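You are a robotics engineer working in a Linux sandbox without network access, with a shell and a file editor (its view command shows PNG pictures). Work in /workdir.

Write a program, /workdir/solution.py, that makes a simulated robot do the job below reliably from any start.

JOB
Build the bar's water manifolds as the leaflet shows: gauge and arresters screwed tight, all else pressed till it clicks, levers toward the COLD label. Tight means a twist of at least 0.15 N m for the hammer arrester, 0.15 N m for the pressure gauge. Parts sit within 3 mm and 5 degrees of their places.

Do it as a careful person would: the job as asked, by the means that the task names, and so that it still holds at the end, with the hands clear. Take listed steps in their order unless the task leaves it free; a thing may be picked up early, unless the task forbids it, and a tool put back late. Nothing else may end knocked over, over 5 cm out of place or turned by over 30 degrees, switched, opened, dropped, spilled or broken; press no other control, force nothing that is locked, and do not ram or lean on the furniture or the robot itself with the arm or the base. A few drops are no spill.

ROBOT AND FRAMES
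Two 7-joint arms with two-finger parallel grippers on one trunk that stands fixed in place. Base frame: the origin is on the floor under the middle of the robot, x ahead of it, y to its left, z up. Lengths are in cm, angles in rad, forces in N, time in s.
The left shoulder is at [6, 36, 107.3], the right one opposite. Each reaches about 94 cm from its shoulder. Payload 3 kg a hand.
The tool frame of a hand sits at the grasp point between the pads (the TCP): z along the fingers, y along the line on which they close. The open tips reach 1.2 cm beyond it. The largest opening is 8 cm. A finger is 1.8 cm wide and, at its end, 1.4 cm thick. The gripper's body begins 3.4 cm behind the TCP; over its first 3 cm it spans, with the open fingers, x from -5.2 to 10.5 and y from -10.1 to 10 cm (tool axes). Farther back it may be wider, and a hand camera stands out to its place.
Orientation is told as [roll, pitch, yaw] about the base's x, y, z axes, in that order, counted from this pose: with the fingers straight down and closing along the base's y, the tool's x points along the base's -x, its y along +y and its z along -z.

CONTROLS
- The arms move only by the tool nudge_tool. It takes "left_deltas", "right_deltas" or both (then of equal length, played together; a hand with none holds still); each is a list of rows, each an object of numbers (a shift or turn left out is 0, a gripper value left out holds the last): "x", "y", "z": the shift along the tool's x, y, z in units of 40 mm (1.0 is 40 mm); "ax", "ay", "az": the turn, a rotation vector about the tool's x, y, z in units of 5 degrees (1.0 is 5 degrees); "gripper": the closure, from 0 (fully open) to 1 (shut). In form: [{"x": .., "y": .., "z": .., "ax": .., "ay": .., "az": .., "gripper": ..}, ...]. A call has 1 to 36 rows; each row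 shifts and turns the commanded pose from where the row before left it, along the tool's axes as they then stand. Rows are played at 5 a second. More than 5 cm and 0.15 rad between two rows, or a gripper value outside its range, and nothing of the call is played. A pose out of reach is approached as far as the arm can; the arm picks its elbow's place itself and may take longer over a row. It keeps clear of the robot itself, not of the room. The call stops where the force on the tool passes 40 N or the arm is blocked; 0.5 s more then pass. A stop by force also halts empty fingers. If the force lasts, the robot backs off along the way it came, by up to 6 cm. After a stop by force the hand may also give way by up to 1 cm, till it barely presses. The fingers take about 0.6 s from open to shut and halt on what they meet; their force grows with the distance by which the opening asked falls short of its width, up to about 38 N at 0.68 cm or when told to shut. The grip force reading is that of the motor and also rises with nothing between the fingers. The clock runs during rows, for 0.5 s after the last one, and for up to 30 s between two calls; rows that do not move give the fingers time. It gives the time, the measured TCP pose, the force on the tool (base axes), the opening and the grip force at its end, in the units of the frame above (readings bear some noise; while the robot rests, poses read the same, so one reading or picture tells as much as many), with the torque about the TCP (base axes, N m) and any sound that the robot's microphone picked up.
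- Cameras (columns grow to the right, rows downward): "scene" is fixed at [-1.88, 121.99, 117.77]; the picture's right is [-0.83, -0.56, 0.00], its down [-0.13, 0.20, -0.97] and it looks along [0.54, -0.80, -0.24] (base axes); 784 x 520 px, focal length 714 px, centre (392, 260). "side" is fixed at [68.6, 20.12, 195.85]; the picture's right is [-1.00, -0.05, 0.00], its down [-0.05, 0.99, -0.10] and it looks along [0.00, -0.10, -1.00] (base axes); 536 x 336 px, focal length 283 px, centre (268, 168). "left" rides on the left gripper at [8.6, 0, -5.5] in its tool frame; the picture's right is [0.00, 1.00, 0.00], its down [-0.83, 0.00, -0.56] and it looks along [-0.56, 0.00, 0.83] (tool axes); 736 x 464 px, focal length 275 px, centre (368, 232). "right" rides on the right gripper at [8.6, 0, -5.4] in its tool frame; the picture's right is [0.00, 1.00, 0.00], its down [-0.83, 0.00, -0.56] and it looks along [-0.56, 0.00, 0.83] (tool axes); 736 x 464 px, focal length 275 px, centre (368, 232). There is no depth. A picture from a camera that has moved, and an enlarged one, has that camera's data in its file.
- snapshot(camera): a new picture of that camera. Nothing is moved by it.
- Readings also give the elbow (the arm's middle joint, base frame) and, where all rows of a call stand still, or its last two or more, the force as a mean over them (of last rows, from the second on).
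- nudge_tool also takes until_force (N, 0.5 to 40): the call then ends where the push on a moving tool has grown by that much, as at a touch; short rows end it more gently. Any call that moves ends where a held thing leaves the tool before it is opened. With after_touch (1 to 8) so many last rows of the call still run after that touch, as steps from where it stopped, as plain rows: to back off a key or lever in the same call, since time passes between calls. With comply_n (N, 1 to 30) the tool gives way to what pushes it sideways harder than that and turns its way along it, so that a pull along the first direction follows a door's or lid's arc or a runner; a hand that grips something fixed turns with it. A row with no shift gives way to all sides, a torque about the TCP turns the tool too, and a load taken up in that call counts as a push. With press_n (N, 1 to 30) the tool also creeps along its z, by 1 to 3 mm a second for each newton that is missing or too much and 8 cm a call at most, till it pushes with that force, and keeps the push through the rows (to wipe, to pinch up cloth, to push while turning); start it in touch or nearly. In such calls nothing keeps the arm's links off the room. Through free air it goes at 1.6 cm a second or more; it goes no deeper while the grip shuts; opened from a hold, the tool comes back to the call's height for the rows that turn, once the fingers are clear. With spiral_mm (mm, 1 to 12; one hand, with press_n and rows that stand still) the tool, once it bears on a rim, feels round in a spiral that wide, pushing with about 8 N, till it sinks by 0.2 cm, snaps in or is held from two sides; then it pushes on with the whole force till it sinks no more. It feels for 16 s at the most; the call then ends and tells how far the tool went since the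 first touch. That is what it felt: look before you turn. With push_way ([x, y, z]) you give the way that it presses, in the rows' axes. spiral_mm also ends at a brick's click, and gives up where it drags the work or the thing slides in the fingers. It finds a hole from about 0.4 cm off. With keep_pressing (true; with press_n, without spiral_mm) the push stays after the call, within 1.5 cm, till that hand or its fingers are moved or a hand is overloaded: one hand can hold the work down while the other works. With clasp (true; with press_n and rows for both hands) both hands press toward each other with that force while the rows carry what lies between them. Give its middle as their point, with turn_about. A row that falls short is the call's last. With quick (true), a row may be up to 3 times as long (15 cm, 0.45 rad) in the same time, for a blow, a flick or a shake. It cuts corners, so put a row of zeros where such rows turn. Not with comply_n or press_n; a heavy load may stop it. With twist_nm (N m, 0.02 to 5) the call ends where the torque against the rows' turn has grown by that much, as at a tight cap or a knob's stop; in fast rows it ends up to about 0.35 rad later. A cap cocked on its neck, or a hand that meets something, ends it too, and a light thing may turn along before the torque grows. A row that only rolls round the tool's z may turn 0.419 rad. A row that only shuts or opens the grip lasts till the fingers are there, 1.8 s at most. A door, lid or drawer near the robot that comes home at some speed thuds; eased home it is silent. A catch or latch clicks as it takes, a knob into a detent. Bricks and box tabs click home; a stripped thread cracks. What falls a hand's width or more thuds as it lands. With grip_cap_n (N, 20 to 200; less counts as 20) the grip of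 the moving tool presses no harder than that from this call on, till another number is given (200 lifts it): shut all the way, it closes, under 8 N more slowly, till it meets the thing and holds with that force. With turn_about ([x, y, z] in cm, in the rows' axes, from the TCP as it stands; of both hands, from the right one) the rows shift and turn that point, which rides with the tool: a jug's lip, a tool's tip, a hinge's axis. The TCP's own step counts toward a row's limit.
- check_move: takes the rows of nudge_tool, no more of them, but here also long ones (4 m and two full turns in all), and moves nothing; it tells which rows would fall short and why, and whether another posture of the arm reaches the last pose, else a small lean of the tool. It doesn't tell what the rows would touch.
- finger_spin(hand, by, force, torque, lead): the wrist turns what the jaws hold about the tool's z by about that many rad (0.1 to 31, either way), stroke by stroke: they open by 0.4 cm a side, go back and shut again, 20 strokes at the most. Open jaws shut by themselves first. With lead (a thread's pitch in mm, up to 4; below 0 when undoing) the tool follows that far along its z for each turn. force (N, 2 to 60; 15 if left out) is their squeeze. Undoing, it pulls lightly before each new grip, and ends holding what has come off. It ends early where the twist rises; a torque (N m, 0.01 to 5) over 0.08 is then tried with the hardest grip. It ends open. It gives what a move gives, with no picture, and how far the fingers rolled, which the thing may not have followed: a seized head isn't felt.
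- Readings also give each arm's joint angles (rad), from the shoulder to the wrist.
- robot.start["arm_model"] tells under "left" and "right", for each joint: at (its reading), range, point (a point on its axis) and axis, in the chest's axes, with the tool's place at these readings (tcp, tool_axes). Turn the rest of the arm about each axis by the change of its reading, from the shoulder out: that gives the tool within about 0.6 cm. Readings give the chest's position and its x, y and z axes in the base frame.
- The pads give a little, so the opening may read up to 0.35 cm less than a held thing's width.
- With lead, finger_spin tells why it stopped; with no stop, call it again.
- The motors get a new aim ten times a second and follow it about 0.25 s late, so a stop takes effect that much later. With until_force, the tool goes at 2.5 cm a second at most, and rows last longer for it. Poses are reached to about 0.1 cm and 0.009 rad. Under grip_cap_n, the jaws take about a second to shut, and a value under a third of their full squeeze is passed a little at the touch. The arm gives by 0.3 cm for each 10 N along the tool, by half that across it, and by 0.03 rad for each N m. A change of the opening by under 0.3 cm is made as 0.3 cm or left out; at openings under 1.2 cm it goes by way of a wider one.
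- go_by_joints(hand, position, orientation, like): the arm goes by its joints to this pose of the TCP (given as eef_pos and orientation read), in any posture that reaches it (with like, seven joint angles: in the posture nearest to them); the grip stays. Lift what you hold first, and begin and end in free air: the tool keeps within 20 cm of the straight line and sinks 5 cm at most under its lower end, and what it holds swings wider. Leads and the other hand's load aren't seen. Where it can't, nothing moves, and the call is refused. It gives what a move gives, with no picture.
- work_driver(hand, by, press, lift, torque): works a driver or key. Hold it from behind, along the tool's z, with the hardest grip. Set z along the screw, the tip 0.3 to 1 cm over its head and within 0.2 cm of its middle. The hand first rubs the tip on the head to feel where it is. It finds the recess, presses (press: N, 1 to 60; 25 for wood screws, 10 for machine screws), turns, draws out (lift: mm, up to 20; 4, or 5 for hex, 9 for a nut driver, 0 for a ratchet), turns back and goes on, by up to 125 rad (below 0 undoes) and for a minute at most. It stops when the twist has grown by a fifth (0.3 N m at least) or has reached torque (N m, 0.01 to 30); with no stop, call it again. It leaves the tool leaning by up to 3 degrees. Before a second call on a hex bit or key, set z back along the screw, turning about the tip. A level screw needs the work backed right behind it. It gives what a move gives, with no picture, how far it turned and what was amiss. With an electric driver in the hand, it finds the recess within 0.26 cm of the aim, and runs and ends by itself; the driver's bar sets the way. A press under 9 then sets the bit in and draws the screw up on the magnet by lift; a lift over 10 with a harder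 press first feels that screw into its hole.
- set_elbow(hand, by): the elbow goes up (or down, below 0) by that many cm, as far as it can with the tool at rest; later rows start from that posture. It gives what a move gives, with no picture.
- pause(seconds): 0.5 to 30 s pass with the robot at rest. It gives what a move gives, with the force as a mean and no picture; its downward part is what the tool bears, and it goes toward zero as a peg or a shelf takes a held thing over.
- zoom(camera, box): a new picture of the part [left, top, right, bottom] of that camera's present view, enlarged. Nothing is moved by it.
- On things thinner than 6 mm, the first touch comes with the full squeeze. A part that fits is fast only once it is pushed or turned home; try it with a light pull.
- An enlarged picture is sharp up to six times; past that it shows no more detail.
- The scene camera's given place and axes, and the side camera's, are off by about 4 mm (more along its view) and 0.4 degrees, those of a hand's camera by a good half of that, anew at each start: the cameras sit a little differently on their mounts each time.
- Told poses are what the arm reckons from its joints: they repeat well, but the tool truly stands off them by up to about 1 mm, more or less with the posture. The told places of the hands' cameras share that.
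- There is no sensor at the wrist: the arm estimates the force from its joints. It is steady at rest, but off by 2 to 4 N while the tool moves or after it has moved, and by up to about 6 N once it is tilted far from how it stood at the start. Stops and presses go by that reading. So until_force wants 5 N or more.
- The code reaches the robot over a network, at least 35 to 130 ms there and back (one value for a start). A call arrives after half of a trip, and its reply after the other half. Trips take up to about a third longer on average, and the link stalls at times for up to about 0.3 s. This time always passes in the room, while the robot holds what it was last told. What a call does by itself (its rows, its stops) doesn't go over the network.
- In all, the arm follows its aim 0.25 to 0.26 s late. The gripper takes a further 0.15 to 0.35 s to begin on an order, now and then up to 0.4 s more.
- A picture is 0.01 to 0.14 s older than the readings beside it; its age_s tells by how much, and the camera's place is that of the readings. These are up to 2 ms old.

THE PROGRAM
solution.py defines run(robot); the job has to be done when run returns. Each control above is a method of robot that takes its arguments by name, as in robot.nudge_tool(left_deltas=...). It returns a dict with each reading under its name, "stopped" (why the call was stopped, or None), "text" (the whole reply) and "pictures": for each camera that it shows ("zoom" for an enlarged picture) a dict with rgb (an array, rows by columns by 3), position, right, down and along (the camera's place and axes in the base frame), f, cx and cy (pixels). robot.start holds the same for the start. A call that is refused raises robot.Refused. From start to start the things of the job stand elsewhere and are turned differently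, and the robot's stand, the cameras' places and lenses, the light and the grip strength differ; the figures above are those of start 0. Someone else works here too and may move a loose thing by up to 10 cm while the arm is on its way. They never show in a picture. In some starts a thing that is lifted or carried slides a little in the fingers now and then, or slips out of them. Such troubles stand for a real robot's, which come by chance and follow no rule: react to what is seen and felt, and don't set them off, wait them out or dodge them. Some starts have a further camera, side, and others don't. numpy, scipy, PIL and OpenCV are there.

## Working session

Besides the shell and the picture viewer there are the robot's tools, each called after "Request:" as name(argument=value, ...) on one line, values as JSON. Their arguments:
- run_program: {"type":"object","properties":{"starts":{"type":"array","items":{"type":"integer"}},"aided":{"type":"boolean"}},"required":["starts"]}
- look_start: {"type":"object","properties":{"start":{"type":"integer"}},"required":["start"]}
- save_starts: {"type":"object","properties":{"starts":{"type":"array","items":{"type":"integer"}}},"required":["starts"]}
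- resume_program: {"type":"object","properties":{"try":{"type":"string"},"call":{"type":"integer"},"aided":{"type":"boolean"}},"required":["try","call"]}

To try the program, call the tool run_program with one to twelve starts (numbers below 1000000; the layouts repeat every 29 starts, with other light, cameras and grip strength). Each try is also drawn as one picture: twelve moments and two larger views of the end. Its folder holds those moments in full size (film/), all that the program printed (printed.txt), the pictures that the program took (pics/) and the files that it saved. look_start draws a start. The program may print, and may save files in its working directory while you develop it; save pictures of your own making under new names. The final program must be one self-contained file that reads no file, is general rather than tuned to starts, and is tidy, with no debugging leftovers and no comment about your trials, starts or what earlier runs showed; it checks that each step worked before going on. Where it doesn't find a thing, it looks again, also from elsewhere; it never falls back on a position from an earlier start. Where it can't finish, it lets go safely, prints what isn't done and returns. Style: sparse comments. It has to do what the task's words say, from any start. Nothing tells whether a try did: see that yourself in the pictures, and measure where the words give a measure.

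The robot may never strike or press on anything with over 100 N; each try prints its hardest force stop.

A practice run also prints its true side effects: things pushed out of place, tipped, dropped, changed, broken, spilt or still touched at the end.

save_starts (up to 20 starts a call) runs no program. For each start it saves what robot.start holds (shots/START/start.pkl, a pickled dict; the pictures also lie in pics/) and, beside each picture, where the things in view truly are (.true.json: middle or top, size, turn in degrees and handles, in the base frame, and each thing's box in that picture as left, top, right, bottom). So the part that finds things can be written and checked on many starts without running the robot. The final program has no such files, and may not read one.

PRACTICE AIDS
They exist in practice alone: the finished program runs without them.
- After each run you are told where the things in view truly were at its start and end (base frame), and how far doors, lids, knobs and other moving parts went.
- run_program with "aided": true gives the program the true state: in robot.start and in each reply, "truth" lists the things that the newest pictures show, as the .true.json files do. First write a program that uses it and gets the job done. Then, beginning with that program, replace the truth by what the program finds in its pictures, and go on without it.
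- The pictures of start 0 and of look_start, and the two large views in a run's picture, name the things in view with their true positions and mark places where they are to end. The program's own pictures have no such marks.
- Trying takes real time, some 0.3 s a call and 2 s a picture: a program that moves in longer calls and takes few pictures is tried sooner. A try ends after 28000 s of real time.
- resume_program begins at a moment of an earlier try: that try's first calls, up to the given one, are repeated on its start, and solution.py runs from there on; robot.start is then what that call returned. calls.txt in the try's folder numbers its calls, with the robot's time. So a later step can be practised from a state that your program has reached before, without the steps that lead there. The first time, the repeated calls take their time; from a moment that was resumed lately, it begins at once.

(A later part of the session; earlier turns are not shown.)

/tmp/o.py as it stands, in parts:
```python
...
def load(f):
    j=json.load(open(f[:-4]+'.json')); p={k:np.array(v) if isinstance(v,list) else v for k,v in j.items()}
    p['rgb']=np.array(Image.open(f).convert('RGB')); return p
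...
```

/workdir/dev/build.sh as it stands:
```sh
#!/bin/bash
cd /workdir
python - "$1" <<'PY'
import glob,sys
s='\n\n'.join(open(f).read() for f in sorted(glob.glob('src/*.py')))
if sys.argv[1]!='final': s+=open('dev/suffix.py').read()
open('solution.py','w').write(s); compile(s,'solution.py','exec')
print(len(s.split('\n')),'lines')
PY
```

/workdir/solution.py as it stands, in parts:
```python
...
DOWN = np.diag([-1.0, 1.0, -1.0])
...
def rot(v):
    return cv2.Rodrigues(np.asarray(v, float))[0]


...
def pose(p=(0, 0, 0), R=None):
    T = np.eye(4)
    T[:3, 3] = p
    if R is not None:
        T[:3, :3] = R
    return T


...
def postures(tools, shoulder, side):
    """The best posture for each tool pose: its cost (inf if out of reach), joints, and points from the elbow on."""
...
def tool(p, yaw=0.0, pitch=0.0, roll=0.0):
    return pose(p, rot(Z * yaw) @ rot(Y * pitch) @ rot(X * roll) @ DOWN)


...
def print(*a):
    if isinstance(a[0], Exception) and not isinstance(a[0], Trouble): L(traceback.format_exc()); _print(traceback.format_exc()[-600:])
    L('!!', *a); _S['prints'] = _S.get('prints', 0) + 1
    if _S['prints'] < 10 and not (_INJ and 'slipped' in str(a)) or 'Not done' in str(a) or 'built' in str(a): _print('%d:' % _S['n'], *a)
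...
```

```bash
cd /workdir; sed -n 1,260p src/i_job.py
```

```text
STEPS = ("cold manifold", "hot manifold"), ("arrester", "gauge"), ("cold valve", "hot valve"), ("cold stub", "hot stub")
# How far above its seat each part meets the rim of what takes it, and below what height it has passed the rim.
ENTRY = {"manifold": (0.7, 0.4), "arrester": (1.3, 0.95), "gauge": (1.3, 0.95), "valve": (2.0, 1.5), "stub": (2.1, 1.2)}
PROBES = [0.09 * i ** 0.5 * np.array([1.3 * np.cos(2.4 * i), np.sin(2.4 * i), 0]) for i in range(1, 16)]
SCREWED, TWIST, PITCH = STEPS[1], 0.3, 1.75


class Job(Rig):
    def __init__(self, robot):
        super().__init__(robot)
        self.open = {kind: list(seats) for kind, seats in SEATS.items()}
        self.tried, self.reversed, self.flaws = [], set(), []

    def parts(self, kinds=SEATS):
        return [t for t in self.things if t.kind in kinds]

    def holds(self, part, things):
        return self.fresh_first(holds(part, self.hands, things, part is not self.board), 2)

    def fresh_first(self, options, penalty):
        """The moves by cost, with a penalty for each time that the part was taken that way at that place before."""
        def repeats(move):
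            return sum(m.part is move.part and m.hand is move.hand and near(m.grasp, move.grasp, 2, 25)
                       for m in self.tried)

        return sorted((m._replace(cost=m.cost + penalty * repeats(m)) for m in options), key=lambda m: m.cost)

    def route(self, part, things, board=None):
        seats = [(board or self.board).T @ seat for seat in self.open[part.kind]]
        return Route(part, seats, self.hands, things, self.area)

    def present_hold(self, hand):
        return [Move(hand, hand.load, hand.pose, hand.held, Grip(inv(hand.held), hand.girth, 0), None, 0)]

    def headroom(self, hand, T):
        """How far the tool has to be above T for the open hand to be clear of everything."""
        return max(4.5, 1.5 - Ground(self.things).room(apply(T, self.outline(hand, 8)), 1.5))

    def approach(self, move):
        hand, part, before = move.hand, move.part, move.part.T
        self.tried.append(move)
        height = self.headroom(hand, move.grasp) + 0.5
        self.travel(hand, shifted(move.grasp, Z * height))
        self.observe(hand, part)
        if not near(before, part.T, 1.2, 12):
            raise Trouble(f"the {part.kind} has been moved")
        grasp = part.T @ inv(before) @ move.grasp
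        hand.follow([shifted(grasp, Z * (height - 1))] * 4, width=opening(move.grip))
        hand.follow([shifted(grasp, Z * 0.6), grasp], 0.5, until_force=9)
        if hand.pose[2, 3] > grasp[2, 3] + 0.3 or not near(hand.pose, grasp, 0.6, 4):
            raise Trouble(f"the fingers did not get down beside the {part.kind}")

    def take(self, move):
        hand, part = move.hand, move.part
        self.approach(move)
        hand.grip(0)
        if abs(hand.width - move.grip.width) > 0.45:
            self.lost.add(part)
            raise Trouble(f"the fingers did not close on the {part.kind} as they should")
        self.things.remove(part)
        self.strays.discard(part)
        hand.load, hand.held, hand.girth = part, move.held, hand.width

    def release(self, hand, slack=1.5):
        if hand.width > 0.5:
            hand.grip(min(8, hand.width + slack))
        if hand.load:
            self.unload(hand)
        hand.rise(min(14, self.headroom(hand, hand.pose)))

    def hover(self, hand, goal, height, focus=None):
        """Brings the load above its goal (which rides with the thing in focus) and gives that goal as now seen."""
        for extra in [4] * (hand.load.family == "manifold") + [0] * 4:  # A manifold may have swung down.
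            self.travel(hand, shifted(goal @ inv(hand.held), Z * (height + extra)))
            held, before = hand.held, [t.T for t in self.things]
            base = focus.T if focus else np.eye(4)
            self.observe(hand, focus)
            goal = (focus.T if focus else np.eye(4)) @ inv(base) @ goal
            same = near(held, hand.held, 0.6, 6) and all(near(T, t.T, 1, 5) for T, t in zip(before, self.things))
            if not same and not moves(self.present_hold(hand), goal, 0, Ground(self.things)):
                raise Trouble(f"the {hand.load.kind} can't go there as things now stand")
            above = shifted(goal @ inv(hand.held), Z * height)
            if near(hand.pose, above, 0.5, 2.5):
                return goal
        raise Trouble(f"the {hand.load.kind} does not come to rest above its place")

    def lower(self, hand, goal, start, force):
        """Lowers the load from start cm above the goal till it bears; gives how far above the goal it stands."""
        T = goal @ inv(hand.held)
        above = shifted(T, Z * max(start, hand.pose[2, 3] - T[2, 3] - 0.5))
        if hand.follow([above] + [shifted(T, Z * start)] * 2, 0.5, until_force=10):
            self.check_load(hand)
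            hand.follow([shifted(T, -Z * 0.5)], 0.18, until_force=force)
        self.check_load(hand)
        return self.height(hand, goal)

    def height(self, hand, goal):
        return (hand.pose @ hand.held)[2, 3] - goal[2, 3]

    def set_down(self, hand, goal):
        part = hand.load
        goal = self.hover(hand, goal, 1.5)
        if self.lower(hand, goal, 0.6, 5) > 0.7:
            raise Trouble(f"something is in the way under the {part.kind}")
        self.release(hand)
        part.T = shifted(goal, (part.T[:3, 3] - goal[:3, 3]) * (1, 1, 0))

    def enter(self, hand, goal):
        """Gets the load past the rim of its seat."""
        rim, inside = ENTRY[hand.load.family]
        for attempt in range(3):
            goal = self.hover(hand, goal, rim + 1.5, self.board)
            slid = np.linalg.norm((inv(hand.held) - grips(hand.load)[0].tool)[:3, 3] * (1, 1, 0.7)) > 0.55
            if hand.load.kind in SCREWED and (slid or -hand.held[2, 2] < np.cos(2.5 * DEG)):
                raise Trouble(f"the {hand.load.kind} has shifted in the fingers")
            touch = self.lower(hand, goal, rim + 0.5, 6)
            if inside < touch < rim + 0.5 and not attempt and hand.load.family != "stub":
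                hand.push([hand.aim] * 3, 9, spiral_mm=4)
                self.check_load(hand)
            elif inside < touch < rim + 0.5:
                for probe in PROBES:
                    hand.rise(0.5)
                    if self.lower(hand, shifted(goal, hand.pose[:3, :3] @ probe), touch + 0.4, 6) < inside:
                        break
            if self.height(hand, goal) < max(inside, touch - (rim - inside) - 0.15) or not self.withdraw(hand):
                return goal
        raise Trouble(f"the {hand.load.kind} does not enter its seat")

    def lift(self, hand, height, pull):
        """Lifts the load bit by bit; tells whether it came free. One that holds fast is set back."""
        start = hand.pose
        for _ in range(10):
            if hand.pose[2, 3] < start[2, 3] + height - 0.3:
                hand.rise(0.75)
                self.check_load(hand)
                if hand.force[2] < -pull:
                    hand.follow([start])
                    return False
        return True

    def withdraw(self, hand):
        """Lifts the load off its seat, with less pull than it takes to hoist the board."""
        return self.lift(hand, 3, 9.5 if hand.load.family == "manifold" else 7.5)

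    def press_on_top(self, hand, goal):
        """Lets go of the load in its seat and presses it with the shut fingertips; without a click, takes it again."""
        grasp, height = goal @ inv(hand.held), np.clip(self.height(hand, goal), 0, 1)
        top = np.r_[grasp[:2, 3], apply(goal, hand.load.cloud)[:, 2].max()]
        on_top = pose(top - 1.2 * grasp[:3, 2], grasp[:3, :3])
        over_grasp = shifted(grasp, Z * (on_top[2, 3] - grasp[2, 3] + 2))
        hand.grip(hand.girth + 1.5)
        hand.follow([over_grasp], 1.0)
        hand.follow([shifted(on_top, Z * 2)], 1.0)
        hand.grip(0)
        for pace in 0.15, 0.25:
            if "snap" not in hand.heard:
                hand.follow([shifted(on_top, Z * height), shifted(on_top, hand.sway(45) - Z * 2.3)], pace)
                hand.follow([shifted(on_top, Z * 2)], 1.0)
        if "snap" not in hand.heard:
            hand.grip(hand.girth + 1.5)
            hand.follow([over_grasp, shifted(grasp, Z * height)], 0.5, until_force=9)
            hand.grip(0)
            self.check_load(hand)

    def press(self, hand, goal):
        """Presses the load home, harder and harder, and tells whether it clicked; one that stays loose is taken off."""
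        part, last = hand.load, 0
        may_be_reversed = part.kind in FLIPS and part not in self.reversed and self.height(hand, goal) < 0.35
        wiggle = (0, 1.5, 0, -1.5) * 2 * (part.family != "manifold")
        for force, turns in (16, ()), (23, ()), (30, ()), (30, wiggle):
            if "snap" not in hand.heard:
                hand.bear_down(force, hand.sway(force - last), turns)
                self.check_load(hand)
                last = force
        hand.bear_down(6, hand.sway(-last))
        for attempt in range(4):
            if "snap" not in hand.heard and (attempt or not may_be_reversed):
                self.press_on_top(hand, goal)
            if "snap" in hand.heard:
                return True
            if self.withdraw(hand):
                if part.kind not in FLIPS:
                    raise Trouble(f"the {part.kind} did not click")
                hand.held = hand.held @ FLIPS[part.kind]
                self.reversed.add(part)
                raise Trouble(f"the {part.kind} has to go the other way round")
        return False

    def screw(self, hand):
        """Screws the load down its thread and tells whether it got tight; one that jams early is taken off."""
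        part = hand.load
        centred = shifted(hand.pose, ((hand.pose @ hand.held)[:3, 3] - hand.pose[:3, 3]) * (1, 1, 0))
        if gap(hand.pose, centred)[0] > 0.15:
            hand.held = inv(centred) @ hand.pose @ hand.held
            hand.grip(hand.girth + 0.5)
            hand.follow([centred])
        for _ in range(2):
            rolled = 0
            for _ in range(4):
                rolled += hand.spin(31, torque=TWIST, lead=PITCH)
                if hand.stopped:
                    break
            if "twist" in hand.stopped and rolled > 12:
                return True
            if hand.width > hand.girth - 0.7:
                hand.spin(-min(31, rolled + 3), lead=-PITCH)
                hand.grip(0)
            if self.withdraw(hand):
                raise Trouble(f"the {part.kind} did not get tight")
        return False

    def fit(self, hand, goal):
        part, hand.heard = hand.load, ""
        goal = self.enter(hand, goal)
        if not (self.screw(hand) if part.kind in SCREWED else self.press(hand, goal)):
            self.flaws.append(f"one {part.kind} is stuck in its seat, but not home")
        self.release(hand)
        self.things.remove(part)
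        seats = self.open[part.kind]
        self.board.add(part, seats.pop(np.argmin([gap(self.board.T @ seat, goal)[0] for seat in seats])))

    def perform(self, move):
        on_board = inv(self.board.T) @ move.goal
        self.take(move)
        if not self.lift(move.hand, 1.5, 14):
            self.release(move.hand, move.grip.slack)
            raise Trouble(f"the {move.part.kind} is caught on something")
        if any(gap(seat, on_board)[0] < 1 for seat in self.open[move.part.kind]):
            self.fit(move.hand, self.board.T @ on_board)
        else:
            self.set_down(move.hand, move.goal)

    def free_hands(self):
        """Puts down what a hand still holds, and lifts the hands clear."""
        for hand in self.hands:
            if hand.load is self.board or (not hand.load and hand.width < 7.5):
                self.release(hand)
            for _ in range(3):
                try:
                    if hand.load and hand.knocked():
                        hand.grip(0)
                        self.check_load(hand)
                        self.observe(hand)
                    if hand.load:
                        part = hand.load.at(hand.pose @ hand.held)
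                        for move in self.route(part, self.things).aside(self.present_hold(hand)):
                            self.set_down(hand, move.goal)
                except Trouble as trouble:
                    print(trouble)
                    if hand.knocked():
                        break
            if hand.load:
                self.let_go(hand)

    def let_go(self, hand):
        """Lowers the load as it hangs onto the nearest free bench; after a knock, where it is."""
        part, ground = hand.load, Ground(self.things)
        rest = as_it_hangs(part.at(hand.pose @ hand.held))
        goals, costs = spots(part, [rest], ground, self.area, lambda cells: 0.02 * np.abs(distances(hand, cells) - 55))
        for move in moves(self.present_hold(hand), pose(Z * 1.5) @ goals, costs, ground)[:1]:
```

```bash
cd /workdir; cat src/f_robot.py
```

```text
class Trouble(Exception):
    """A step went wrong and can be tried again."""


class Stuck(Trouble):
    """As things seem to stand, no step can be tried."""


def tool(p, yaw=0.0, pitch=0.0, roll=0.0):
    return pose(p, rot(Z * yaw) @ rot(Y * pitch) @ rot(X * roll) @ DOWN)


def steps(way, length, angle):
    """The way's poses after the first, with more put in between so that no step is too long."""
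    out = []
    for A, B in zip(way, way[1:]):
        d, a = gap(A, B)
        n = int(max(1, np.ceil(d / length), np.ceil(a / angle)))
        out += [between(A, B, (i + 1) / n) for i in range(n)]
    return out


class Hand:
    def __init__(self, robot, name):
        self.robot, self.name, self.side = robot, name, 1 if name == "left" else -1
        self.shoulder = np.add(robot.start["arm_model"][name]["point"][0], robot.start["chest position"])
        self.mount, self.heard, self.load, self.held, self.girth = np.eye(4), "", None, np.eye(4), 0
        self.read(robot.start)
        first = View(robot.start["pictures"][name])
        self.aim, self.camera, self.gain = self.pose, inv(self.pose) @ first.told, first.balance()
        self.parking = tool((62, 64 * self.side, 107))

    def read(self, reply):
        def get(key):
            return np.array(reply[f"{self.name}_{key}"], float)

        self.pose = pose(get("eef_pos"), Rotation.from_euler("xyz", get("orientation")).as_matrix() @ DOWN)
        self.force, self.elbow, self.joints = get("force"), get("elbow"), get("joint angles")
        self.width, self.stopped = float(get("width")), reply["stopped"] or ""
        self.heard += str(reply.get("heard", ""))

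    def knocked(self):
        return "passed its limit" in self.stopped or "something outside" in self.stopped

    def ask(self, control, **arguments):
        try:
            reply = getattr(self.robot, control)(**arguments)
        except self.robot.Refused as refusal:
            raise Trouble(f"{control} was refused: {refusal}") from refusal
        self.read(reply)
        return reply

    def call(self, control, **arguments):
        reply = self.ask(control, hand=self.name, **arguments)
        self.aim = self.pose
        return reply

    def raise_elbow(self):
        """Brings an elbow that has sunk back to where the planned posture has it."""
        cost, _, points = postures(self.pose[None], self.shoulder, self.side)
        for _ in range(2):
            sag = points[0, 0, 2] - self.elbow[2]
            if cost[0] < np.inf and sag > 2:
                with suppress(Trouble):
                    self.call("set_elbow", by=float(min(sag, 15)))

    def spin(self, by, **options):
        return abs(self.call("finger_spin", by=by, force=25, **options).get("fingers rolled", 0))

    def play(self, rows, **options):
        self.ask("nudge_tool", **{self.name + "_deltas": rows}, **options)

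    def follow(self, way, length=4.5, angle=0.14, width=None, **options):
        """Moves the tool through the poses; tells whether it got through without a stop."""
        poses = [self.aim] + steps([self.aim, *way], length, angle)
        rows = []
        for A, B in zip(poses, poses[1:]):
            D = inv(A) @ B
            values = np.r_[D[:3, 3] / 4, rotvec(D[:3, :3]) / (5 * DEG)]
            rows.append(dict(zip(("x", "y", "z", "ax", "ay", "az"), values.tolist())))
        if width is not None:
            rows[0]["gripper"] = 1 - width / 8
        for i in range(0, len(rows), 36):
            self.play(rows[i:i + 36], **options)
            self.aim = poses[min(i + 36, len(rows))]
            d, a = gap(self.aim, self.pose)
            self.aim = between(self.aim, self.pose, 1 if self.stopped or d > 0.4 or a > 0.03 else 0.5)
            if self.stopped:
                return False
        return True

    def push(self, way, force, **options):
        self.follow(way, press_n=force, push_way=(-self.pose[2, :3]).tolist(), **options)
        self.aim = self.pose

    def sway(self, force):
        """The shift that makes up for the arm's outward give when it presses down with that force."""
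        return 0.016 * force * unit((self.shoulder - self.pose[:3, 3]) * (1, 1, 0))

    def bear_down(self, force, shift, turns=()):
        """Presses down while the aim shifts sideways and then turns to and fro (degrees)."""
        way = [shifted(self.aim, shift * k / 3) for k in (1, 2, 3)]
        self.push(way + [way[-1] @ turn(Z * a * DEG) for a in (*turns, 0, 0, 0)], force)

    def grip(self, width):
        self.play([{"gripper": 1 - width / 8}])
        self.aim = self.pose

    def rise(self, height, length=1.5):
        return self.follow([shifted(self.aim, Z * height)], length)

    def view(self):
        view = View(self.robot.snapshot(camera=self.name)["pictures"][self.name], self.mount, self.gain)
        self.aim = self.pose = view.told @ inv(self.camera)
        view.hiders = [(finger_solids(self.width), self.pose)]
        return view
```

```bash
cd /workdir; cat src/b_arm.py; grep -n "def " src/h_rig.py; sed -n '/def cross/,/def survey/p' src/h_rig.py | head -150
```

```text
LIMITS = np.array([[-2.862, 2.862], [-1.728, 1.728], [-2.862, 2.862], [0.105, 3.037], [-2.862, 2.862],
                   [-0.576, 3.124], [-3.648, 2.077]])
UPPER, FORE, HAND = np.array([8.25, 0, 31.6]), np.array([-8.25, 0, 38.4]), np.array([-8.8, 0, 20.7])
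ROLLS = np.arange(LIMITS[6, 0] + 0.15, LIMITS[6, 1] - 0.15, 0.05)


def dot(a, b):
    return (a * b).sum(-1)


def postures(tools, shoulder, side):
    """The best posture for each tool pose: its cost (inf if out of reach), joints, and points from the elbow on."""
    mirror = np.array([1, -side, 1.0])
    R = tools[:, :3, :3] * mirror * mirror[:, None]
    c, s = np.cos(ROLLS)[:, None], np.sin(ROLLS)[:, None]
    x, y, z3 = R[:, None, :, 0], R[:, None, :, 1], R[:, None, :, 2]
    x3, y3 = c * x - s * y, s * x + c * y
    wrist = ((tools[:, :3, 3] - shoulder) * mirror)[:, None] - HAND[0] * x3 - HAND[2] * z3
    d = np.linalg.norm(wrist, axis=-1)
    a, b = np.linalg.norm(UPPER), np.linalg.norm(FORE)
    bend = np.arccos(np.clip((d * d - a * a - b * b) / (2 * a * b), -1, 1))
    q4 = bend + np.arctan2(UPPER[0], UPPER[2]) - np.arctan2(FORE[0], FORE[2])
    along = (FORE[2] + UPPER[0] * np.sin(q4) + UPPER[2] * np.cos(q4)) / d
    u = wrist / d[..., None]
    ux, uz = dot(u, x3), dot(u, z3)
    ratio = along / np.hypot(ux, uz)
    q6 = wrap(np.arctan2(-ux, uz) - np.arccos(np.clip(ratio, -1, 1)))
    z2 = np.cos(q6)[..., None] * z3 - np.sin(q6)[..., None] * x3
    y2 = unit(np.cross(u, z2) + 1e-9)
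    x2 = np.cross(y2, z2)
    q5 = np.arctan2(-dot(y3, x2), dot(y3, y2))
    c, s = np.cos(q4)[..., None], np.sin(q4)[..., None]
    x1, z1 = c * x2 + s * z2, c * z2 - s * x2
    flip = np.where(z1[..., 0] - x1[..., 2] < 0, -1, 1)
    q1, q2 = np.arctan2(flip * z1[..., 1], flip * z1[..., 0]), flip * np.arccos(np.clip(z1[..., 2], -1, 1))
    q3 = np.arctan2(flip * y2[..., 2], -flip * x1[..., 2])
    q = np.stack([q1, q2, q3, q4, q5, q6, ROLLS + 0 * q1], -1)
    room = np.minimum(q - LIMITS[:, 0], LIMITS[:, 1] - q)
    cost = (np.maximum(0, 0.45 - room) ** 2).sum(-1) * 12 + 2.5 * y2[..., 2] ** 2 + 0.3 * q5 ** 2
    cost = cost + 0.25 * np.maximum(0, d - 67.5) ** 2
    cost[(room.min(-1) < 0.08) | (d > 71.3) | (np.abs(ratio) > 1) | (x2[..., 2] > 0.3)] = np.inf
    i = np.arange(len(tools)), cost.argmin(1)
    wrist, x2, z2, y3, x3, z3 = wrist[i], x2[i], z2[i], y3[i], x3[i], z3[:, 0]
    balls = [wrist - FORE[0] * x2 - FORE[2] * z2] + [wrist - k * z2 for k in (38, 30, 22)]
    balls += [wrist - 12 * z2 + k * y3 for k in (-5, 5)] + [wrist + k * y3 for k in (-7, 0, 7)]
    balls += [wrist + HAND[0] * x3 + k * z3 for k in (-3, 3)]
    return cost[i], q[i], np.stack(balls, 1) * mirror + shoulder
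9:def rests_of(thing, heights=(0,)):
14:def aligned(thing, T):
25:    def __init__(self, robot):
30:    def others(self, thing):
33:    def outline(self, hand, width):
37:    def check_load(self, hand):
45:    def unload(self, hand):
50:    def travel(self, hand, goal):
56:    def unwind(self, hand):
72:    def cross(self, hand, way, goal):
84:    def move(self, hand, goal):
86:        def wound_up():
109:    def park(self):
113:    def viewpoints(self, hand, point, distance, count):
128:    def overlook(self, hand, goals):
138:    def far_views(self, hand, aside=0):
142:    def find(self, kind, count, views, least):
156:    def survey(self):
175:    def rediscover(self, thing, views, others, radius):
187:        def merit(t, score, stray):
193:    def locate(self, thing, views, radius):
210:    def measure(self, hand, view):
212:        def in_hand(T, x):
215:        def attempt(tilt, sag, reach, sigma):
247:    def review(self, views, focus=None):
255:    def observe(self, hand, focus=None):
263:    def close_views(self, thing):
270:    def seek(self):
    def cross(self, hand, way, goal):
        """Follows the way and sinks to the goal; in stages where the tool leans, as the elbow then tends to sag."""
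        count, pace = (-(-len(way) // 8), 1.2) if leans(way).any() else (1, 2.5)
        stages = np.array_split(np.array(way), count)
        if not near(way[-1], goal, 0.05, 1):
            stages.append(steps([way[-1], goal], pace, 0.14) + [goal])
        for stage in stages:
            if not (hand.follow(stage, 3.2) if hand.load else hand.follow(stage, width=8)):
                return
            self.check_load(hand)
            hand.raise_elbow()

    def move(self, hand, goal):
        """Takes the hand to the goal, open unless it bears a load."""
        def wound_up():
            shoulder_wound = np.abs(hand.joints[[0, 2]]).sum() > 3.3 and goal is not hand.parking
            return (shoulder_wound or abs(hand.joints[4]) - hand.joints[5] > 2.3) and not hand.load

        ground, points = Ground(self.things), self.outline(hand, hand.width if hand.load else 8)
        for attempt in range(3):
            if attempt == 2 or wound_up():
                self.unwind(hand)
            if near(hand.aim, goal, 2.5, 12):
                way = [goal, goal]
            elif hand.load and not attempt:
                corners = detour(hand, hand.load, hand.aim[:2, 3], goal[:2, 3], self.things, self.area)
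                way = path(hand, goal, ground, points, corners)
            else:
                way = path(hand, goal, ground, points)
            self.cross(hand, way, goal)
            self.check_load(hand)
            if near(hand.pose, goal, 0.7, 3) and (attempt or not wound_up()):
                return
            if hand.knocked():
                raise Trouble(f"the {hand.name} hand met something on its way")
        raise Trouble(f"the {hand.name} hand did not get there")

    def park(self):
        for hand in self.hands:
            self.move(hand, hand.parking)

    def viewpoints(self, hand, point, distance, count):
        """Up to count tool poses, well apart, from which the hand's camera looks at the point."""
        ground, tools, extra = Ground(self.things), [], []
        for yaw, pitch, farther in product(SPINS[::2], (0, 15, 30), (0, 6, 12)):
            T = tool((0, 0, 0), yaw, pitch * DEG)
            tools.append(shifted(T, point - apply(T @ hand.camera, Z * (distance + farther))))
            extra.append(farther / 8)
        tools, chosen = np.array(tools), []
        cost = rate(hand, tools, 8, ground, ground) + extra
        cost[ground.room(apply_each(tools, self.outline(hand, 8)), 3.5) < 3] = np.inf
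        while len(chosen) < count and cost.min() < 3:
            chosen.append(tools[cost.argmin()])
            cost[tools[:, :2, 0] @ unit(chosen[-1][:2, 0]) > 0.25] = np.inf
        return sorted(chosen, key=lambda T: wrap(hand.side * spread(T)[6] + 1))

    def overlook(self, hand, goals):
        views = []
        for goal in goals:
            try:
                self.travel(hand, goal)
            except Trouble as trouble:
                print(trouble)
            views.append(hand.view())
        return views

    def far_views(self, hand, aside=0):
        return self.overlook(hand, [tool((x - aside / 2, (y + aside) * hand.side, 104 + abs(aside) / 3),
                                         yaw * hand.side * DEG, pitch * DEG) for x, y, yaw, pitch in SURVEY])

    def find(self, kind, count, views, least):
        """Adds that many things of the kind from the views (a list for each hand), looking again if need be."""
        thing = Thing(kind)
        for aside, allowance in (8, 0), (-8, 0.07), (None, 0.15):
            found = search(thing, self.evidence, self.things, rests_of(thing), count)
            if len(found) == count and found[-1][1] > least - allowance:
                self.things += [t for t, _ in found]
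                return
            if aside:
                for hand, own in zip(self.hands, views):
                    own.extend(self.far_views(hand, aside))
                self.evidence = Evidence(views[0] + views[1], *BENCH_BOX, 0.4)
        raise Trouble(f"did not find the {kind}")

    def survey(self):
```

```bash
cd /workdir; sed -n 1,72p src/h_rig.py; sed -n 208,300p src/h_rig.py; sed -n 260,400p src/i_job.py
```

```text
SURVEY = (62, 40, 0, 15), (55, 14, 0, 20), (80, 16, -180, 30), (82, 46, -180, 30)
BENCH_BOX = (38, -72), (108, 82)
STOCK = ("gauge", 1), ("arrester", 2), ("cold valve", 3), ("hot valve", 3)
# These look the same the other way round, but fit only one way.
FLIPS = {"cold valve": turn(Y * np.pi), "hot valve": turn(Y * np.pi), "cold manifold": turn(Z * np.pi)}
SURE = 0.7


def rests_of(thing, heights=(0,)):
    rests = RESTS[thing.family][:2 if thing.family == "valve" else 3]
    return [pose(Z * (BENCH + height)) @ rest for height in heights for rest in rests]


def aligned(thing, T):
    """Of the poses in which the thing looks the same, the one nearest to T."""
    if thing.family in ROUND:
        R = thing.T[:3, :3].T @ T[:3, :3]
        return thing.T @ turn(Z * np.arctan2(R[1, 0] - R[0, 1], R[0, 0] + R[1, 1]))
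    return min(thing.T, thing.T @ FLIPS.get(thing.kind, np.eye(4)), key=lambda other: gap(other, T)[1])


class Rig:
    """The two hands and what they have seen of the bench."""

    def __init__(self, robot):
        self.hands = [Hand(robot, name) for name in ("left", "right")]
        self.things, self.lost, self.strays = [], set(), set()
        self.leaflet = self.board = self.rack = self.evidence = self.area = None

    def others(self, thing):
        return [t for t in self.things if t is not thing]

    def outline(self, hand, width):
        load = [apply(hand.held, hand.load.probes)] if hand.load else []
        return np.vstack([BODY, finger_points([width])[0], *load])

    def check_load(self, hand):
        part = hand.load
        if part and hand.width < hand.girth - 0.7:
            self.unload(hand)
            part.T = shifted(part.T, Z * (BENCH - apply(part.T, part.cloud)[:, 2].min()))
            self.lost.add(part)
            raise Trouble(f"the {part.kind} slipped out of the {hand.name} hand")

    def unload(self, hand):
        hand.load.T = hand.pose @ hand.held
        self.things.append(hand.load)
        hand.load = None

    def travel(self, hand, goal):
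        for other in self.hands:
            if other is not hand and not near(other.pose, other.parking, 5, 180):
                self.move(other, other.parking)
        self.move(hand, goal)

    def unwind(self, hand):
        """Swings the arm up about its shoulder, and there brings it into its plain posture."""
        if hand.pose[2, 3] < 106:
            hand.rise(4)
            reach = hand.aim[:3, 3] - hand.shoulder
            swing = turn(unit(np.cross(reach, Z)) * np.arctan2(3 - reach[2], np.hypot(*reach[:2])))
            hand.follow([pose(hand.shoulder) @ swing @ pose(-hand.shoulder) @ hand.aim], 2.5)
            self.check_load(hand)
        for x, y in ((60, 40), (62, 64), (66, 18)) if hand.pose[2, 3] > 101 else ():
            place = [x, y * hand.side, 110]
            like = postures(tool(place)[None], hand.shoulder, hand.side)[1][0]
            with suppress(Trouble):
                hand.call("go_by_joints", position=place, orientation=[0.0] * 3, like=like.tolist())
                break
        self.check_load(hand)

    def cross(self, hand, way, goal):
            thing.T = aligned(best, thing.T)

    def measure(self, hand, view):
        """Finds how the load sits between the fingers."""
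        def in_hand(T, x):
            return hand.pose @ nudged(np.eye(4), x) @ inv(hand.pose) @ T

        def attempt(tilt, sag, reach, sigma):
            guess = shifted(hand.pose @ turn(Y * tilt) @ hand.held, -Z * sag)
            return fit_thing(part.at(guess), [view], self.things, sigma, reach, in_hand)

        part = hand.load
        plumb = part.family != "manifold" and min(-hand.pose[2, 2], abs(hand.held[2, 2])) > 0.99
        shift, give = (0.12, 0.001) if part.kind == "arrester" else (0.05, 0.005)
        T, share, count = attempt(0, 0, 0.5, (shift, 0.03, 0.012, 0.01, give, 0.02))
        slips = [(0, 0, 0.035, 0.65), (-0.3, 0, 0.035, 0.65), (0.3, 0, 0.035, 0.65)]
        if plumb:
            slips = [(0, 0, 0.001, 0.65)] + [(tilt, 0, 0.035, 0.36) for tilt in (0, -0.3, 0.3)]
        pinched = hand.width < hand.girth - 0.1
        slips[1:1] = [(0, sag, slips[0][2], 0.5 + 0.4 * pinched) for sag in (1.2, 2.4, -1.2)]
        for tilt, sag, give, enough in slips + [(tilt, 0, 0.035, slips[-1][3] - 0.1) for tilt in (-0.6, 0.6)]:
            if share < enough:
                slid = attempt(tilt, sag, 1.2, (0.12, 0.03, 0.3, 0.01, give, 0.02))
                margin = 1.05 if pinched and sag else 1.22
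                if slid[1] > max(share, 0.45) and slid[1] * slid[2] > margin * share * count + 3:
                    T, share, count = slid
        if share < 0.3:
            raise Trouble(f"the {part.kind} does not sit in the {hand.name} hand as it should")
        twist = rotvec((inv(hand.pose @ hand.held) @ T)[:3, :3])[2]
        if part.family == "valve" and plumb and abs(twist) < 2.5 * DEG:
            T = T @ turn(-Z * twist)  # So small a twist is within the picture's noise.
        hand.held = inv(hand.pose) @ T
        if part.family == "valve" and abs(hand.held[2, 2]) > 0.95:
            angle = lever_turn(part.at(T), [view], self.things)
            if abs(angle) > 15 * DEG:
                hand.held = hand.held @ turn(Z * angle)
                raise Trouble(f"the {part.kind}'s lever is not where it should be")
        view.hiders.append((part.solids, T))

    def review(self, views, focus=None):
        """Checks the thing in focus, and whatever else the views show."""
        for thing in sorted(self.things, key=lambda t: t is focus):
            if thing not in (self.leaflet, self.rack) and (thing is focus or thing not in self.lost):
                likely, seen = agreement(thing, views, self.others(thing))
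                if thing is focus or (seen > 0.4 * len(views) and likely < 0.3):
                    self.locate(thing, views, 12)

    def observe(self, hand, focus=None):
        view = hand.view()
        if hand.load:
            self.measure(hand, view)
        self.review([view], focus)
        if focus in self.lost:
            raise Trouble(f"the {focus.kind} is not where it was")

    def close_views(self, thing):
        views, point = [], np.r_[thing.middle()[:2], BENCH + 1]
        for hand in sorted(self.hands, key=lambda h: distances(h, point)):
            if len(views) < 2:
                views += self.overlook(hand, self.viewpoints(hand, point, 26, 3))
        return views

    def seek(self):
        """Looks for what is lost: around its last place, around the board, then all over the bench."""
        for _ in range(8):
            for thing in sorted(self.lost, key=self.things.index)[:1]:
                views, before = [], thing.middle()
                for radius, look in ((18, lambda: self.close_views(thing)), (40, lambda: self.close_views(self.board)),
                                     (150, lambda: sum(map(self.far_views, self.hands), []))):
                    if thing in self.lost:
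                        views += look()
                        if views:
                            self.locate(thing, views, radius)
                            self.review(views)
                if thing in self.lost:
                    raise Stuck(f"the {thing.kind} is nowhere to be seen")
                if thing in self.strays and np.linalg.norm(thing.middle() - before) > 12:
                    self.lost.add(thing)
        for move in moves(self.present_hold(hand), pose(Z * 1.5) @ goals, costs, ground)[:1]:
            with suppress(Trouble):
                if not hand.knocked():
                    self.travel(hand, move.goal @ inv(hand.held))
        if hand.load:
            hand.follow([shifted(hand.aim, Z * (BENCH - hand.pose[2, 3]))], 0.4, until_force=6)
        self.release(hand)
        self.lost.add(part)

    def built(self, kind, shift):
        """The board as it will stand, shifted, when the turn of this kind of part has come."""
        board = self.board.at(shifted(self.board.T, shift))
        last = next(i for i, step in enumerate(STEPS) if kind in step)
        for other in sum(STEPS[:last + 1], ()):
            for seat in self.open[other] if other != kind else ():
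                board.add(Thing(other), seat)
        return board

    def make_room(self, shift):
        """The next move that takes a part away from where the board will cover it or hem it in."""
        fixed = [self.leaflet, self.rack]
        sweep = [Thing("board", shifted(self.board.T, s * shift)) for s in np.linspace(0, 1, 5)] * bool(shift.any())
        space = clearances(sweep)
        for part in self.parts(sum(STEPS[:3], ())):
            later = [self.built(part.kind, shift)] + sweep
            covered = sweep and space[Ground.index(apply(part.T, part.probes))].min() < 1.2
            worn = sum(m.part is part for m in self.tried) > 6
            if not worn and (covered or not any(m.cost < 3 for m in holds(part, self.hands, fixed + later))):
                others = self.others(part)
                for move in self.route(part, others + later, later[0]).aside(self.holds(part, others)):
                    return move

    def slide(self, move):
        """Draws a thing along by a grip, or pushes it with shut fingertips."""
        hand, shift = move.hand, (move.goal - move.part.T)[:3, 3]
        (self.take if move.grip.width else self.approach)(move)
        hand.follow([shifted(hand.aim, shift)], 0.9, **({} if move.part is self.board else {"until_force": 15}))
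        self.release(hand, move.grip.slack)
        if move.part is self.board:
            self.board.T = flat(*self.board.T[:2, 3], BENCH, heading(self.board.T[:3, 0]))
            self.observe(hand, self.board)
        else:
            move.part.T = move.goal
            self.lost.add(move.part)

    def drag(self, shift):
        others = self.others(self.board)
        options = [m._replace(cost=m.cost - 0.1 * (m.grasp[:3, 3] - self.board.T[:3, 3]) @ unit(shift))
                   for m in self.holds(self.board, others)]
        for move in moves(sorted(options, key=lambda m: m.cost), shifted(self.board.T, shift), 0, Ground(others))[:1]:
            return self.slide(move)
        raise Trouble("no hand can draw the board nearer")

    def dislodge(self, part):
        """Slides a part that can't be lifted; tells whether there was a way to."""
        found = self.fresh_first(slides(part, self.hands, self.others(part), self.area), 0.5)
        if found:
            self.slide(found[0])
        return bool(found)

    def retrieve(self, part, step):
        """Deals with a part that has fallen onto other things; tells whether there was a way to."""
        others = self.others(part)
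        route, options = self.route(part, others), self.holds(part, others)
        found = (route.best(options) if part.kind in step else []) or route.aside(options)
        if found:
            self.perform(found[0])
        return bool(found) or self.dislodge(part)

    def unblock(self, parts):
        """A move that takes away another part that keeps the hands from one of these."""
        fixed = [t for t in self.things if t not in self.parts()]
        for part in parts:
            for hold in self.holds(part, fixed)[:1]:
                hand = apply(hold.grasp, [(0, 0, 0), (0, 0, -22)])
                space = [Thing("board", flat(x, y, BENCH, a)) for x, y, _ in hand for a in SPINS[:12:3]]
                for other in sorted(self.parts(), key=lambda t: np.linalg.norm(t.middle() - part.middle()))[1:]:
                    ground, others = Ground([other]), self.others(other)
                    if rate(hold.hand, hold.grasp[None], opening(hold.grip), ground, ground)[0] == np.inf:
                        for move in self.route(other, others + space).aside(self.holds(other, others)):
                            return move

    def choose(self, kinds):
        parts = [p for p in self.parts(kinds) if self.open[p.kind]]
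        plans = [(self.route(p, self.others(p)), self.holds(p, self.others(p))) for p in parts]
        found = [m for route, options in plans for m in route.direct(options) if m.cost < 4]
        for route, options in sorted(plans, key=lambda p: p[1][0].cost if p[1] else np.inf):
            if not any(m.cost < 5 for m in found):
                found += route.best(options)
        for route, options in plans:
            found = found or route.roomy(options)[0]
        found.sort(key=lambda m: m.cost + 0.03 * gap(m.part.T, self.board.T)[0])
        return found[0] if found else self.unblock(parts)

    def advance(self, step):
        """Does the next thing that the step needs."""
        self.seek()
        if any(self.retrieve(part, step) for part in self.parts() if part in self.strays):
            return
        move, shift = None, np.zeros(3)
        if step is STEPS[1]:
            shift = berth(self.board, self.rack, self.hands, [self.leaflet, self.rack], self.parts(), self.area)
        if step in STEPS[:2]:
            move = self.make_room(shift)
        if not move and shift.any():
            return self.drag(shift)
        move = move or self.choose(step)
        if move:
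            self.perform(move)
        elif not any(self.dislodge(part) for part in self.parts(step)):
            raise Stuck("no way to go on with " + " or ".join(step))

    def build(self):
        self.survey()
        for step in STEPS:
            troubles = 0
            for _ in range(70):
                if not any(self.open[kind] for kind in step):
                    break
                try:
                    self.advance(step)
                except Trouble as trouble:
                    print(trouble)
                    troubles += 7 if isinstance(trouble, Stuck) else 1
                    if troubles > 20:
                        return
                    self.free_hands()
            else:
                return


def run(robot):
    job = Job(robot)
    for stage in job.build, job.free_hands, job.park:
        try:
            stage()
        except Exception as trouble:
            print(trouble)
    flaws = job.flaws + [f"{len(seats)} x {kind} not fitted" for kind, seats in job.open.items() if seats]
    print("Not done: " + "; ".join(flaws) if flaws else "Both manifolds are built.")
```

```bash
cd /workdir; grep -l "did not get there" runs/0[3-5]*/printed.txt runs/0[3-5]*/log.txt 2>/dev/null; cat /tmp/q2.py; ls runs | sed 's/_.*//' | uniq -c | tail -25
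```

```text
runs/030_start49/printed.txt
runs/030_start53/printed.txt
runs/053_start140/printed.txt
runs/053_start147/printed.txt
runs/057_start140/printed.txt
runs/030_start49/log.txt
runs/030_start53/log.txt
runs/053_start140/log.txt
runs/053_start147/log.txt
runs/057_start140/log.txt
import sys; A=sys.argv[1:]; sys.argv=sys.argv[:1]
exec(open('/workdir/dev/why.py').read().split("if __name__")[0])
j=load_state('/workdir/runs/%s/state_%s.pkl'%tuple(A[:2]))
m=j.choose(STEPS[0]); h=m.hand; print(h.name,m.grasp[:3,3],m.goal[:3,3],m.cost)
j.things.remove(m.part); h.load=m.part; h.held=m.held
h.aim=h.pose=shifted(m.grasp,Z*1.5); h.joints=postures(h.pose[None],h.shoulder,h.side)[1][0]
g=Ground(j.things)
for ht in 5.5,1.5:
    goal=shifted(m.goal@inv(m.held),Z*ht)
    W=np.array(path(h,goal,g,j.outline(h,1.5),detour(h,h.load,h.aim[:2,3],goal[:2,3],j.things,j.area))+[goal])
    c,q,b=postures(W,h.shoulder,h.side)
    for T,c_,q_ in list(zip(W,c,q))[::2]: print(T[:3,3].round(1),spread(T)[[3,4,6]].round(2),'%.2f'%c_,q_.round(2))
    print(c[-1],q[-1].round(2)); break
C=detour(h,h.load,h.aim[:2,3],goal[:2,3],j.things,j.area)
for sh in (0,1),(0,.6),(.4,1),(0,.3),(.7,1):
    l,s=raised(h,track(h,goal,C,*sh),g,j.outline(h,1.5)); c,q,b=postures(l,h.shoulder,h.side)
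    print(sh,len(l),'strain %.2f'%s,'maxcost %.2f'%c.max(),'q6min %.2f'%q[:,5].min(),'q5',q[:,4].min().round(2),q[:,4].max().round(2),'zmax %.1f'%l[:,2,3].max())
      4 028
      8 029
     12 030
      1 031
      1 032
      1 033
      1 034
      9 035
     12 036
     12 042
     12 043
      1 044
     12 045
     12 046
     12 047
      1 048
      1 049
     12 050
     12 051
      2 052
     12 053
      1 054
      1 055
      1 056
      1 057
```

```bash
cd /workdir; sed -n '88,112p' runs/057_start140/calls.txt | cut -c1-140; python /tmp/q2.py 053_start140 71 | tail -50; cp solution.py /tmp/solution_dev_057.py; rm -rf /tmp/src_057; cp -r src /tmp/src_057
```

```text
88 178.9 s nudge_tool
89 181.9 s nudge_tool
90 184.2 s nudge_tool
91 185.1 s set_elbow
92 186.0 s set_elbow
93 187.8 s nudge_tool
94 188.8 s set_elbow
95 189.7 s set_elbow
96 190.5 s nudge_tool
97 191.4 s set_elbow
98 192.3 s set_elbow
99 193.1 s nudge_tool
100 194.1 s set_elbow
101 195.0 s set_elbow
102 195.8 s nudge_tool
103 196.7 s set_elbow
104 197.6 s set_elbow
105 198.8 s nudge_tool
106 201.7 s nudge_tool
107 203.0 s nudge_tool
108 203.9 s set_elbow
109 204.8 s set_elbow
110 205.8 s nudge_tool
111 206.7 s set_elbow
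112 207.6 s set_elbow
left [84.8  33.44 75.8 ] [ 54.83 -19.09  74.  ] 6.272579293705166
[84.8 33.4 78.7] [-0.08 -0.52 -0.15] 0.01 [-0.02  0.99  0.07  1.49  0.11  0.14 -0.25]
[84.  33.2 79.1] [-0.08 -0.52 -0.15] 0.01 [-0.02  0.96  0.07  1.54  0.11  0.12 -0.25]
[82.3 32.9 79.6] [-0.08 -0.52 -0.15] 0.01 [-0.01  0.91  0.07  1.64  0.12  0.08 -0.25]
[80.6 32.5 79.9] [-0.08 -0.52 -0.15] 0.01 [-0.03  0.86  0.09  1.72  0.06  0.04 -0.2 ]
[78.9 32.1 80.3] [-0.08 -0.52 -0.15] 0.01 [-0.02  0.82  0.09  1.8   0.07  0.01 -0.2 ]
[77.2 31.7 80.3] [-0.08 -0.52 -0.15] 0.01 [-0.02  0.78  0.09  1.87  0.02 -0.03 -0.15]
[75.5 31.3 80.3] [-0.08 -0.52 -0.15] 0.01 [-0.02  0.75  0.09  1.94 -0.03 -0.07 -0.1 ]
[73.8 30.9 80.3] [-0.08 -0.52 -0.15] 0.01 [-0.01  0.72  0.08  2.01 -0.01 -0.11 -0.1 ]
[72.1 30.5 80.3] [-0.08 -0.52 -0.15] 0.01 [ 0.    0.69  0.07  2.07 -0.06 -0.14 -0.05]
[70.4 30.1 80.3] [-0.08 -0.52 -0.15] 0.03 [ 0.02  0.66  0.06  2.13 -0.04 -0.18 -0.05]
[69.1 29.1 80.3] [-0.08 -0.52 -0.15] 0.07 [ 0.06  0.64  0.05  2.18 -0.01 -0.2  -0.05]
[67.8 27.8 80.3] [-0.08 -0.52 -0.15] 0.12 [ 0.11  0.63  0.01  2.22 -0.03 -0.22  0.  ]
[66.6 26.6 80.3] [-0.08 -0.52 -0.15] 0.17 [ 0.16  0.61 -0.    2.25  0.01 -0.24  0.  ]
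[65.4 25.4 79.9] [-0.08 -0.52 -0.15] 0.26 [ 0.21  0.61 -0.02  2.28  0.04 -0.27  0.  ]
[64.1 24.1 82.3] [-0.08 -0.52 -0.15] 0.17 [ 0.28  0.52 -0.07  2.34  0.03 -0.25  0.05]
[62.9 22.9 83.7] [-0.08 -0.52 -0.15] 0.15 [ 0.35  0.47 -0.1   2.38  0.07 -0.23  0.05]
[61.7 21.7 85. ] [-0.08 -0.52 -0.15] 0.12 [ 0.44  0.42 -0.16  2.42  0.06 -0.22  0.1 ]
[60.4 20.4 85. ] [-0.08 -0.52 -0.15] 0.15 [ 0.51  0.41 -0.2   2.45  0.1  -0.23  0.1 ]
[59.2 19.2 85. ] [-0.08 -0.52 -0.15] 0.18 [ 0.59  0.4  -0.23  2.48  0.14 -0.24  0.1 ]
[58. 18. 85.] [-0.08 -0.52 -0.15] 0.21 [ 0.68  0.4  -0.29  2.5   0.14 -0.25  0.15]
[56.8 16.8 85. ] [-0.08 -0.52 -0.15] 0.24 [ 0.76  0.39 -0.33  2.52  0.18 -0.25  0.15]
[55.5 15.5 85.5] [-0.08 -0.52 -0.15] 0.23 [ 0.88  0.38 -0.41  2.55  0.18 -0.24  0.2 ]
[54.9 14.  85.5] [-0.08 -0.52 -0.15] 0.22 [ 0.97  0.39 -0.47  2.54  0.17 -0.23  0.25]
[54.8 12.3 85.5] [-0.08 -0.52 -0.15] 0.19 [ 1.04  0.4  -0.49  2.52  0.22 -0.21  0.25]
[54.8 10.5 85.5] [-0.08 -0.52 -0.15] 0.17 [ 1.1   0.42 -0.53  2.49  0.21 -0.19  0.3 ]
[54.7  8.8 84.2] [-0.08 -0.52 -0.15] 0.20 [ 1.11  0.48 -0.5   2.45  0.26 -0.2   0.3 ]
[54.6  7.1 84.2] [-0.08 -0.52 -0.15] 0.19 [ 1.18  0.5  -0.55  2.43  0.19 -0.17  0.4 ]
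[54.5  5.3 85.1] [-0.07 -0.53 -0.21] 0.21 [ 1.28  0.51 -0.63  2.41  0.17 -0.13  0.4 ]
[54.4  3.6 84.5] [-0.04 -0.57 -0.45] 0.35 [ 1.4   0.6  -0.71  2.37  0.21 -0.13  0.2 ]
[54.3  1.9 84.1] [-0.01 -0.62 -0.7 ] 0.51 [ 1.51  0.68 -0.79  2.34  0.14 -0.11  0.1 ]
[54.2  0.1 83.9] [ 0.02 -0.66 -0.94] 0.69 [ 1.61  0.76 -0.86  2.3   0.12 -0.09 -0.05]
[54.1 -1.6 83.6] [ 0.05 -0.7  -1.18] 0.77 [ 1.23  0.58 -0.59  2.11 -1.34  0.22  0.9 ]
[54.  -3.4 84. ] [ 0.09 -0.75 -1.42] 0.69 [ 0.88  0.51 -0.16  2.07 -1.5   0.48  0.7 ]
[53.9 -5.1 84.2] [ 0.12 -0.79 -1.67] 0.67 [ 1.02  0.55 -0.26  2.03 -1.44  0.51  0.45]
[53.8 -6.8 84.3] [ 0.15 -0.84 -1.91] 0.65 [ 1.1   0.58 -0.3   1.99 -1.4   0.56  0.2 ]
[53.7 -8.6 84.4] [ 0.18 -0.88 -2.15] 0.64 [ 1.15  0.62 -0.32  1.95 -1.36  0.62 -0.05]
[ 53.6 -10.3  84.6] [ 0.21 -0.92 -2.39] 0.62 [ 1.16  0.65 -0.29  1.89 -1.35  0.7  -0.3 ]
[ 53.5 -12.   84.8] [ 0.24 -0.97 -2.64] 0.61 [ 1.15  0.68 -0.24  1.83 -1.36  0.79 -0.55]
[ 53.4 -13.8  85. ] [ 0.27 -1.01 -2.88] 0.60 [ 1.12  0.72 -0.16  1.77 -1.38  0.9  -0.8 ]
[ 53.4 -13.8  85. ] [ 0.27 -1.01 -2.88] 0.60 [ 1.12  0.72 -0.16  1.77 -1.38  0.9  -0.8 ]
0.5968258813103823 [ 1.12  0.72 -0.16  1.77 -1.38  0.9  -0.8 ]
(0, 1) 28 strain 3.31 maxcost 1.42 q6min -0.43 q5 -1.54 0.69 zmax 87.4
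(0, 0.6) 39 strain 3.51 maxcost 2.44 q6min -0.49 q5 -1.53 0.67 zmax 87.7
(0.4, 1) 39 strain 2.95 maxcost 1.12 q6min -0.37 q5 -1.48 0.61 zmax 86.3
(0, 0.3) 76 strain 8.72 maxcost inf q6min -1.32 q5 -1.53 0.9 zmax 89.2
(0.7, 1) 76 strain 2.38 maxcost 0.77 q6min -0.27 q5 -1.5 0.26 zmax 85.5
```

```bash
cd /workdir; dev/build.sh final >/dev/null; cat >> solution.py <<'E'


def run(robot):
    np.set_printoptions(precision=2, suppress=True)
    def P(r): return np.array(r['left_eef_pos']), np.array(r['left_orientation']), np.array(r['left_joint angles']), r['left_width'], r['stopped'], r['clock']
    print(P(robot.start))
    import pickle
    sh = pickle.load(open('/workdir/runs/053_start140/state_71.pkl', 'rb'))['hands'][0][2]
    T = pose(np.array(robot.start['left_eef_pos']), Rotation.from_euler('xyz', robot.start['left_orientation']).as_matrix() @ DOWN)
    G = pose((53.4, -13.8, 108), rot(np.array([0.27, -1.01, 0])) @ rot(Z * -2.88) @ DOWN)
    for name, goal in ('plain', tool((60, 40, 110))), ('plain', tool((66, 18, 110))), ('here down', tool(T[:3, 3])), ('goal', G), ('same', T):
        c, q, _ = postures(goal[None], sh, 1)
        o = Rotation.from_matrix(goal[:3, :3] @ DOWN.T).as_euler('xyz')
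        for like in q[0].tolist(), None:
            try:
                r = robot.go_by_joints(hand='left', position=goal[:3, 3].tolist(), orientation=o.tolist(), **({'like': like} if like else {}))
                print(name, 'OK', c, q[0], bool(like), P(r)); return
            except robot.Refused as e:
                print(name, 'refused', c, bool(like), str(e)[:400])
E
```

```text
(no output)
```

Request:
resume_program(try="057_start140", call=106)

```text
start 140: the program ran to its end; ended at 203 s after 10 calls; force stops 0; side effects: wm hot is still touched; picture: runs/058_start140/film.png
truly, at the start (base frame, cm): manifold board middle [67.6, -2.5, 75.3], turned -85.0 degrees; hot manifold middle [85.1, 40.5, 75.8], turned -98.0 degrees; hot valve middle [54.3, 45.9, 75.1], turned 107.0 degrees; pipe stub middle [78.3, -26.9, 79.0], turned -71.0 degrees; hot valve middle [53.0, 25.4, 75.1], turned -109.0 degrees; pipe stub middle [74.5, -34.5, 79.0], turned -71.0 degrees; hot valve middle [71.6, 43.8, 75.1], turned -65.0 degrees; pipe stub middle [82.1, -38.3, 79.0], turned -71.0 degrees; hammer arrester middle [51.1, -33.6, 75.3], turned 3.0 degrees; cold manifold middle [52.6, -0.3, 77.3], turned -86.0 degrees; cold valve middle [62.0, 32.9, 75.1], turned -56.0 degrees; pipe stub middle [72.6, -28.8, 79.0], turned -71.0 degrees; cold valve middle [48.8, 19.7, 75.1], turned 57.0 degrees; pipe stub middle [80.2, -32.6, 79.0], turned -71.0 degrees; cold valve middle [77.0, 24.0, 75.1], turned -87.0 degrees; pipe stub middle [76.4, -40.2, 79.0], turned -71.0 degrees
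truly, at the end (base frame, cm): manifold board middle [67.6, -2.5, 75.3], turned -85.0 degrees; hot manifold middle [57.2, -12.1, 110.8], turned 134.0 degrees; hot valve middle [54.3, 45.9, 75.1], turned 107.0 degrees; pipe stub middle [78.3, -26.9, 79.0], turned -71.0 degrees; hot valve middle [53.0, 25.4, 75.1], turned -109.0 degrees; pipe stub middle [74.5, -34.5, 79.0], turned -71.0 degrees; hot valve middle [71.6, 43.8, 75.1], turned -65.0 degrees; pipe stub middle [82.1, -38.3, 79.0], turned -71.0 degrees; hammer arrester middle [51.1, -33.6, 75.3], turned 3.0 degrees; cold manifold middle [63.6, -2.8, 79.1], turned -85.0 degrees; cold valve middle [62.0, 32.9, 75.1], turned -56.0 degrees; pipe stub middle [72.6, -28.8, 79.0], turned -71.0 degrees; cold valve middle [48.8, 19.7, 75.1], turned 57.0 degrees; pipe stub middle [80.2, -32.6, 79.0], turned -71.0 degrees; cold valve middle [77.0, 23.9, 75.1], turned -87.0 degrees; pipe stub middle [76.4, -40.2, 79.0], turned -71.0 degrees
(array([ 55.57,  -9.43, 110.12]), array([ 1.1 ,  0.36, -1.77]), array([ 1.72,  0.82, -1.01,  1.46,  2.59, -0.58, -3.62]), 1.55, None, 201.7)
plain refused [0.] True it found no way there; nothing moved
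plain refused [0.] False it found no way there; nothing moved
plain refused [0.] True it found no way there; nothing moved
plain refused [0.] False it found no way there; nothing moved
here down refused [0.] True it found no way there; nothing moved
here down refused [0.] False it found no way there; nothing moved
goal refused [0.43] True it found no way there; nothing moved
goal refused [0.43] False it found no way there; nothing moved
same refused [0.75] True it found no way there; nothing moved
same refused [0.75] False it found no way there; nothing moved
```

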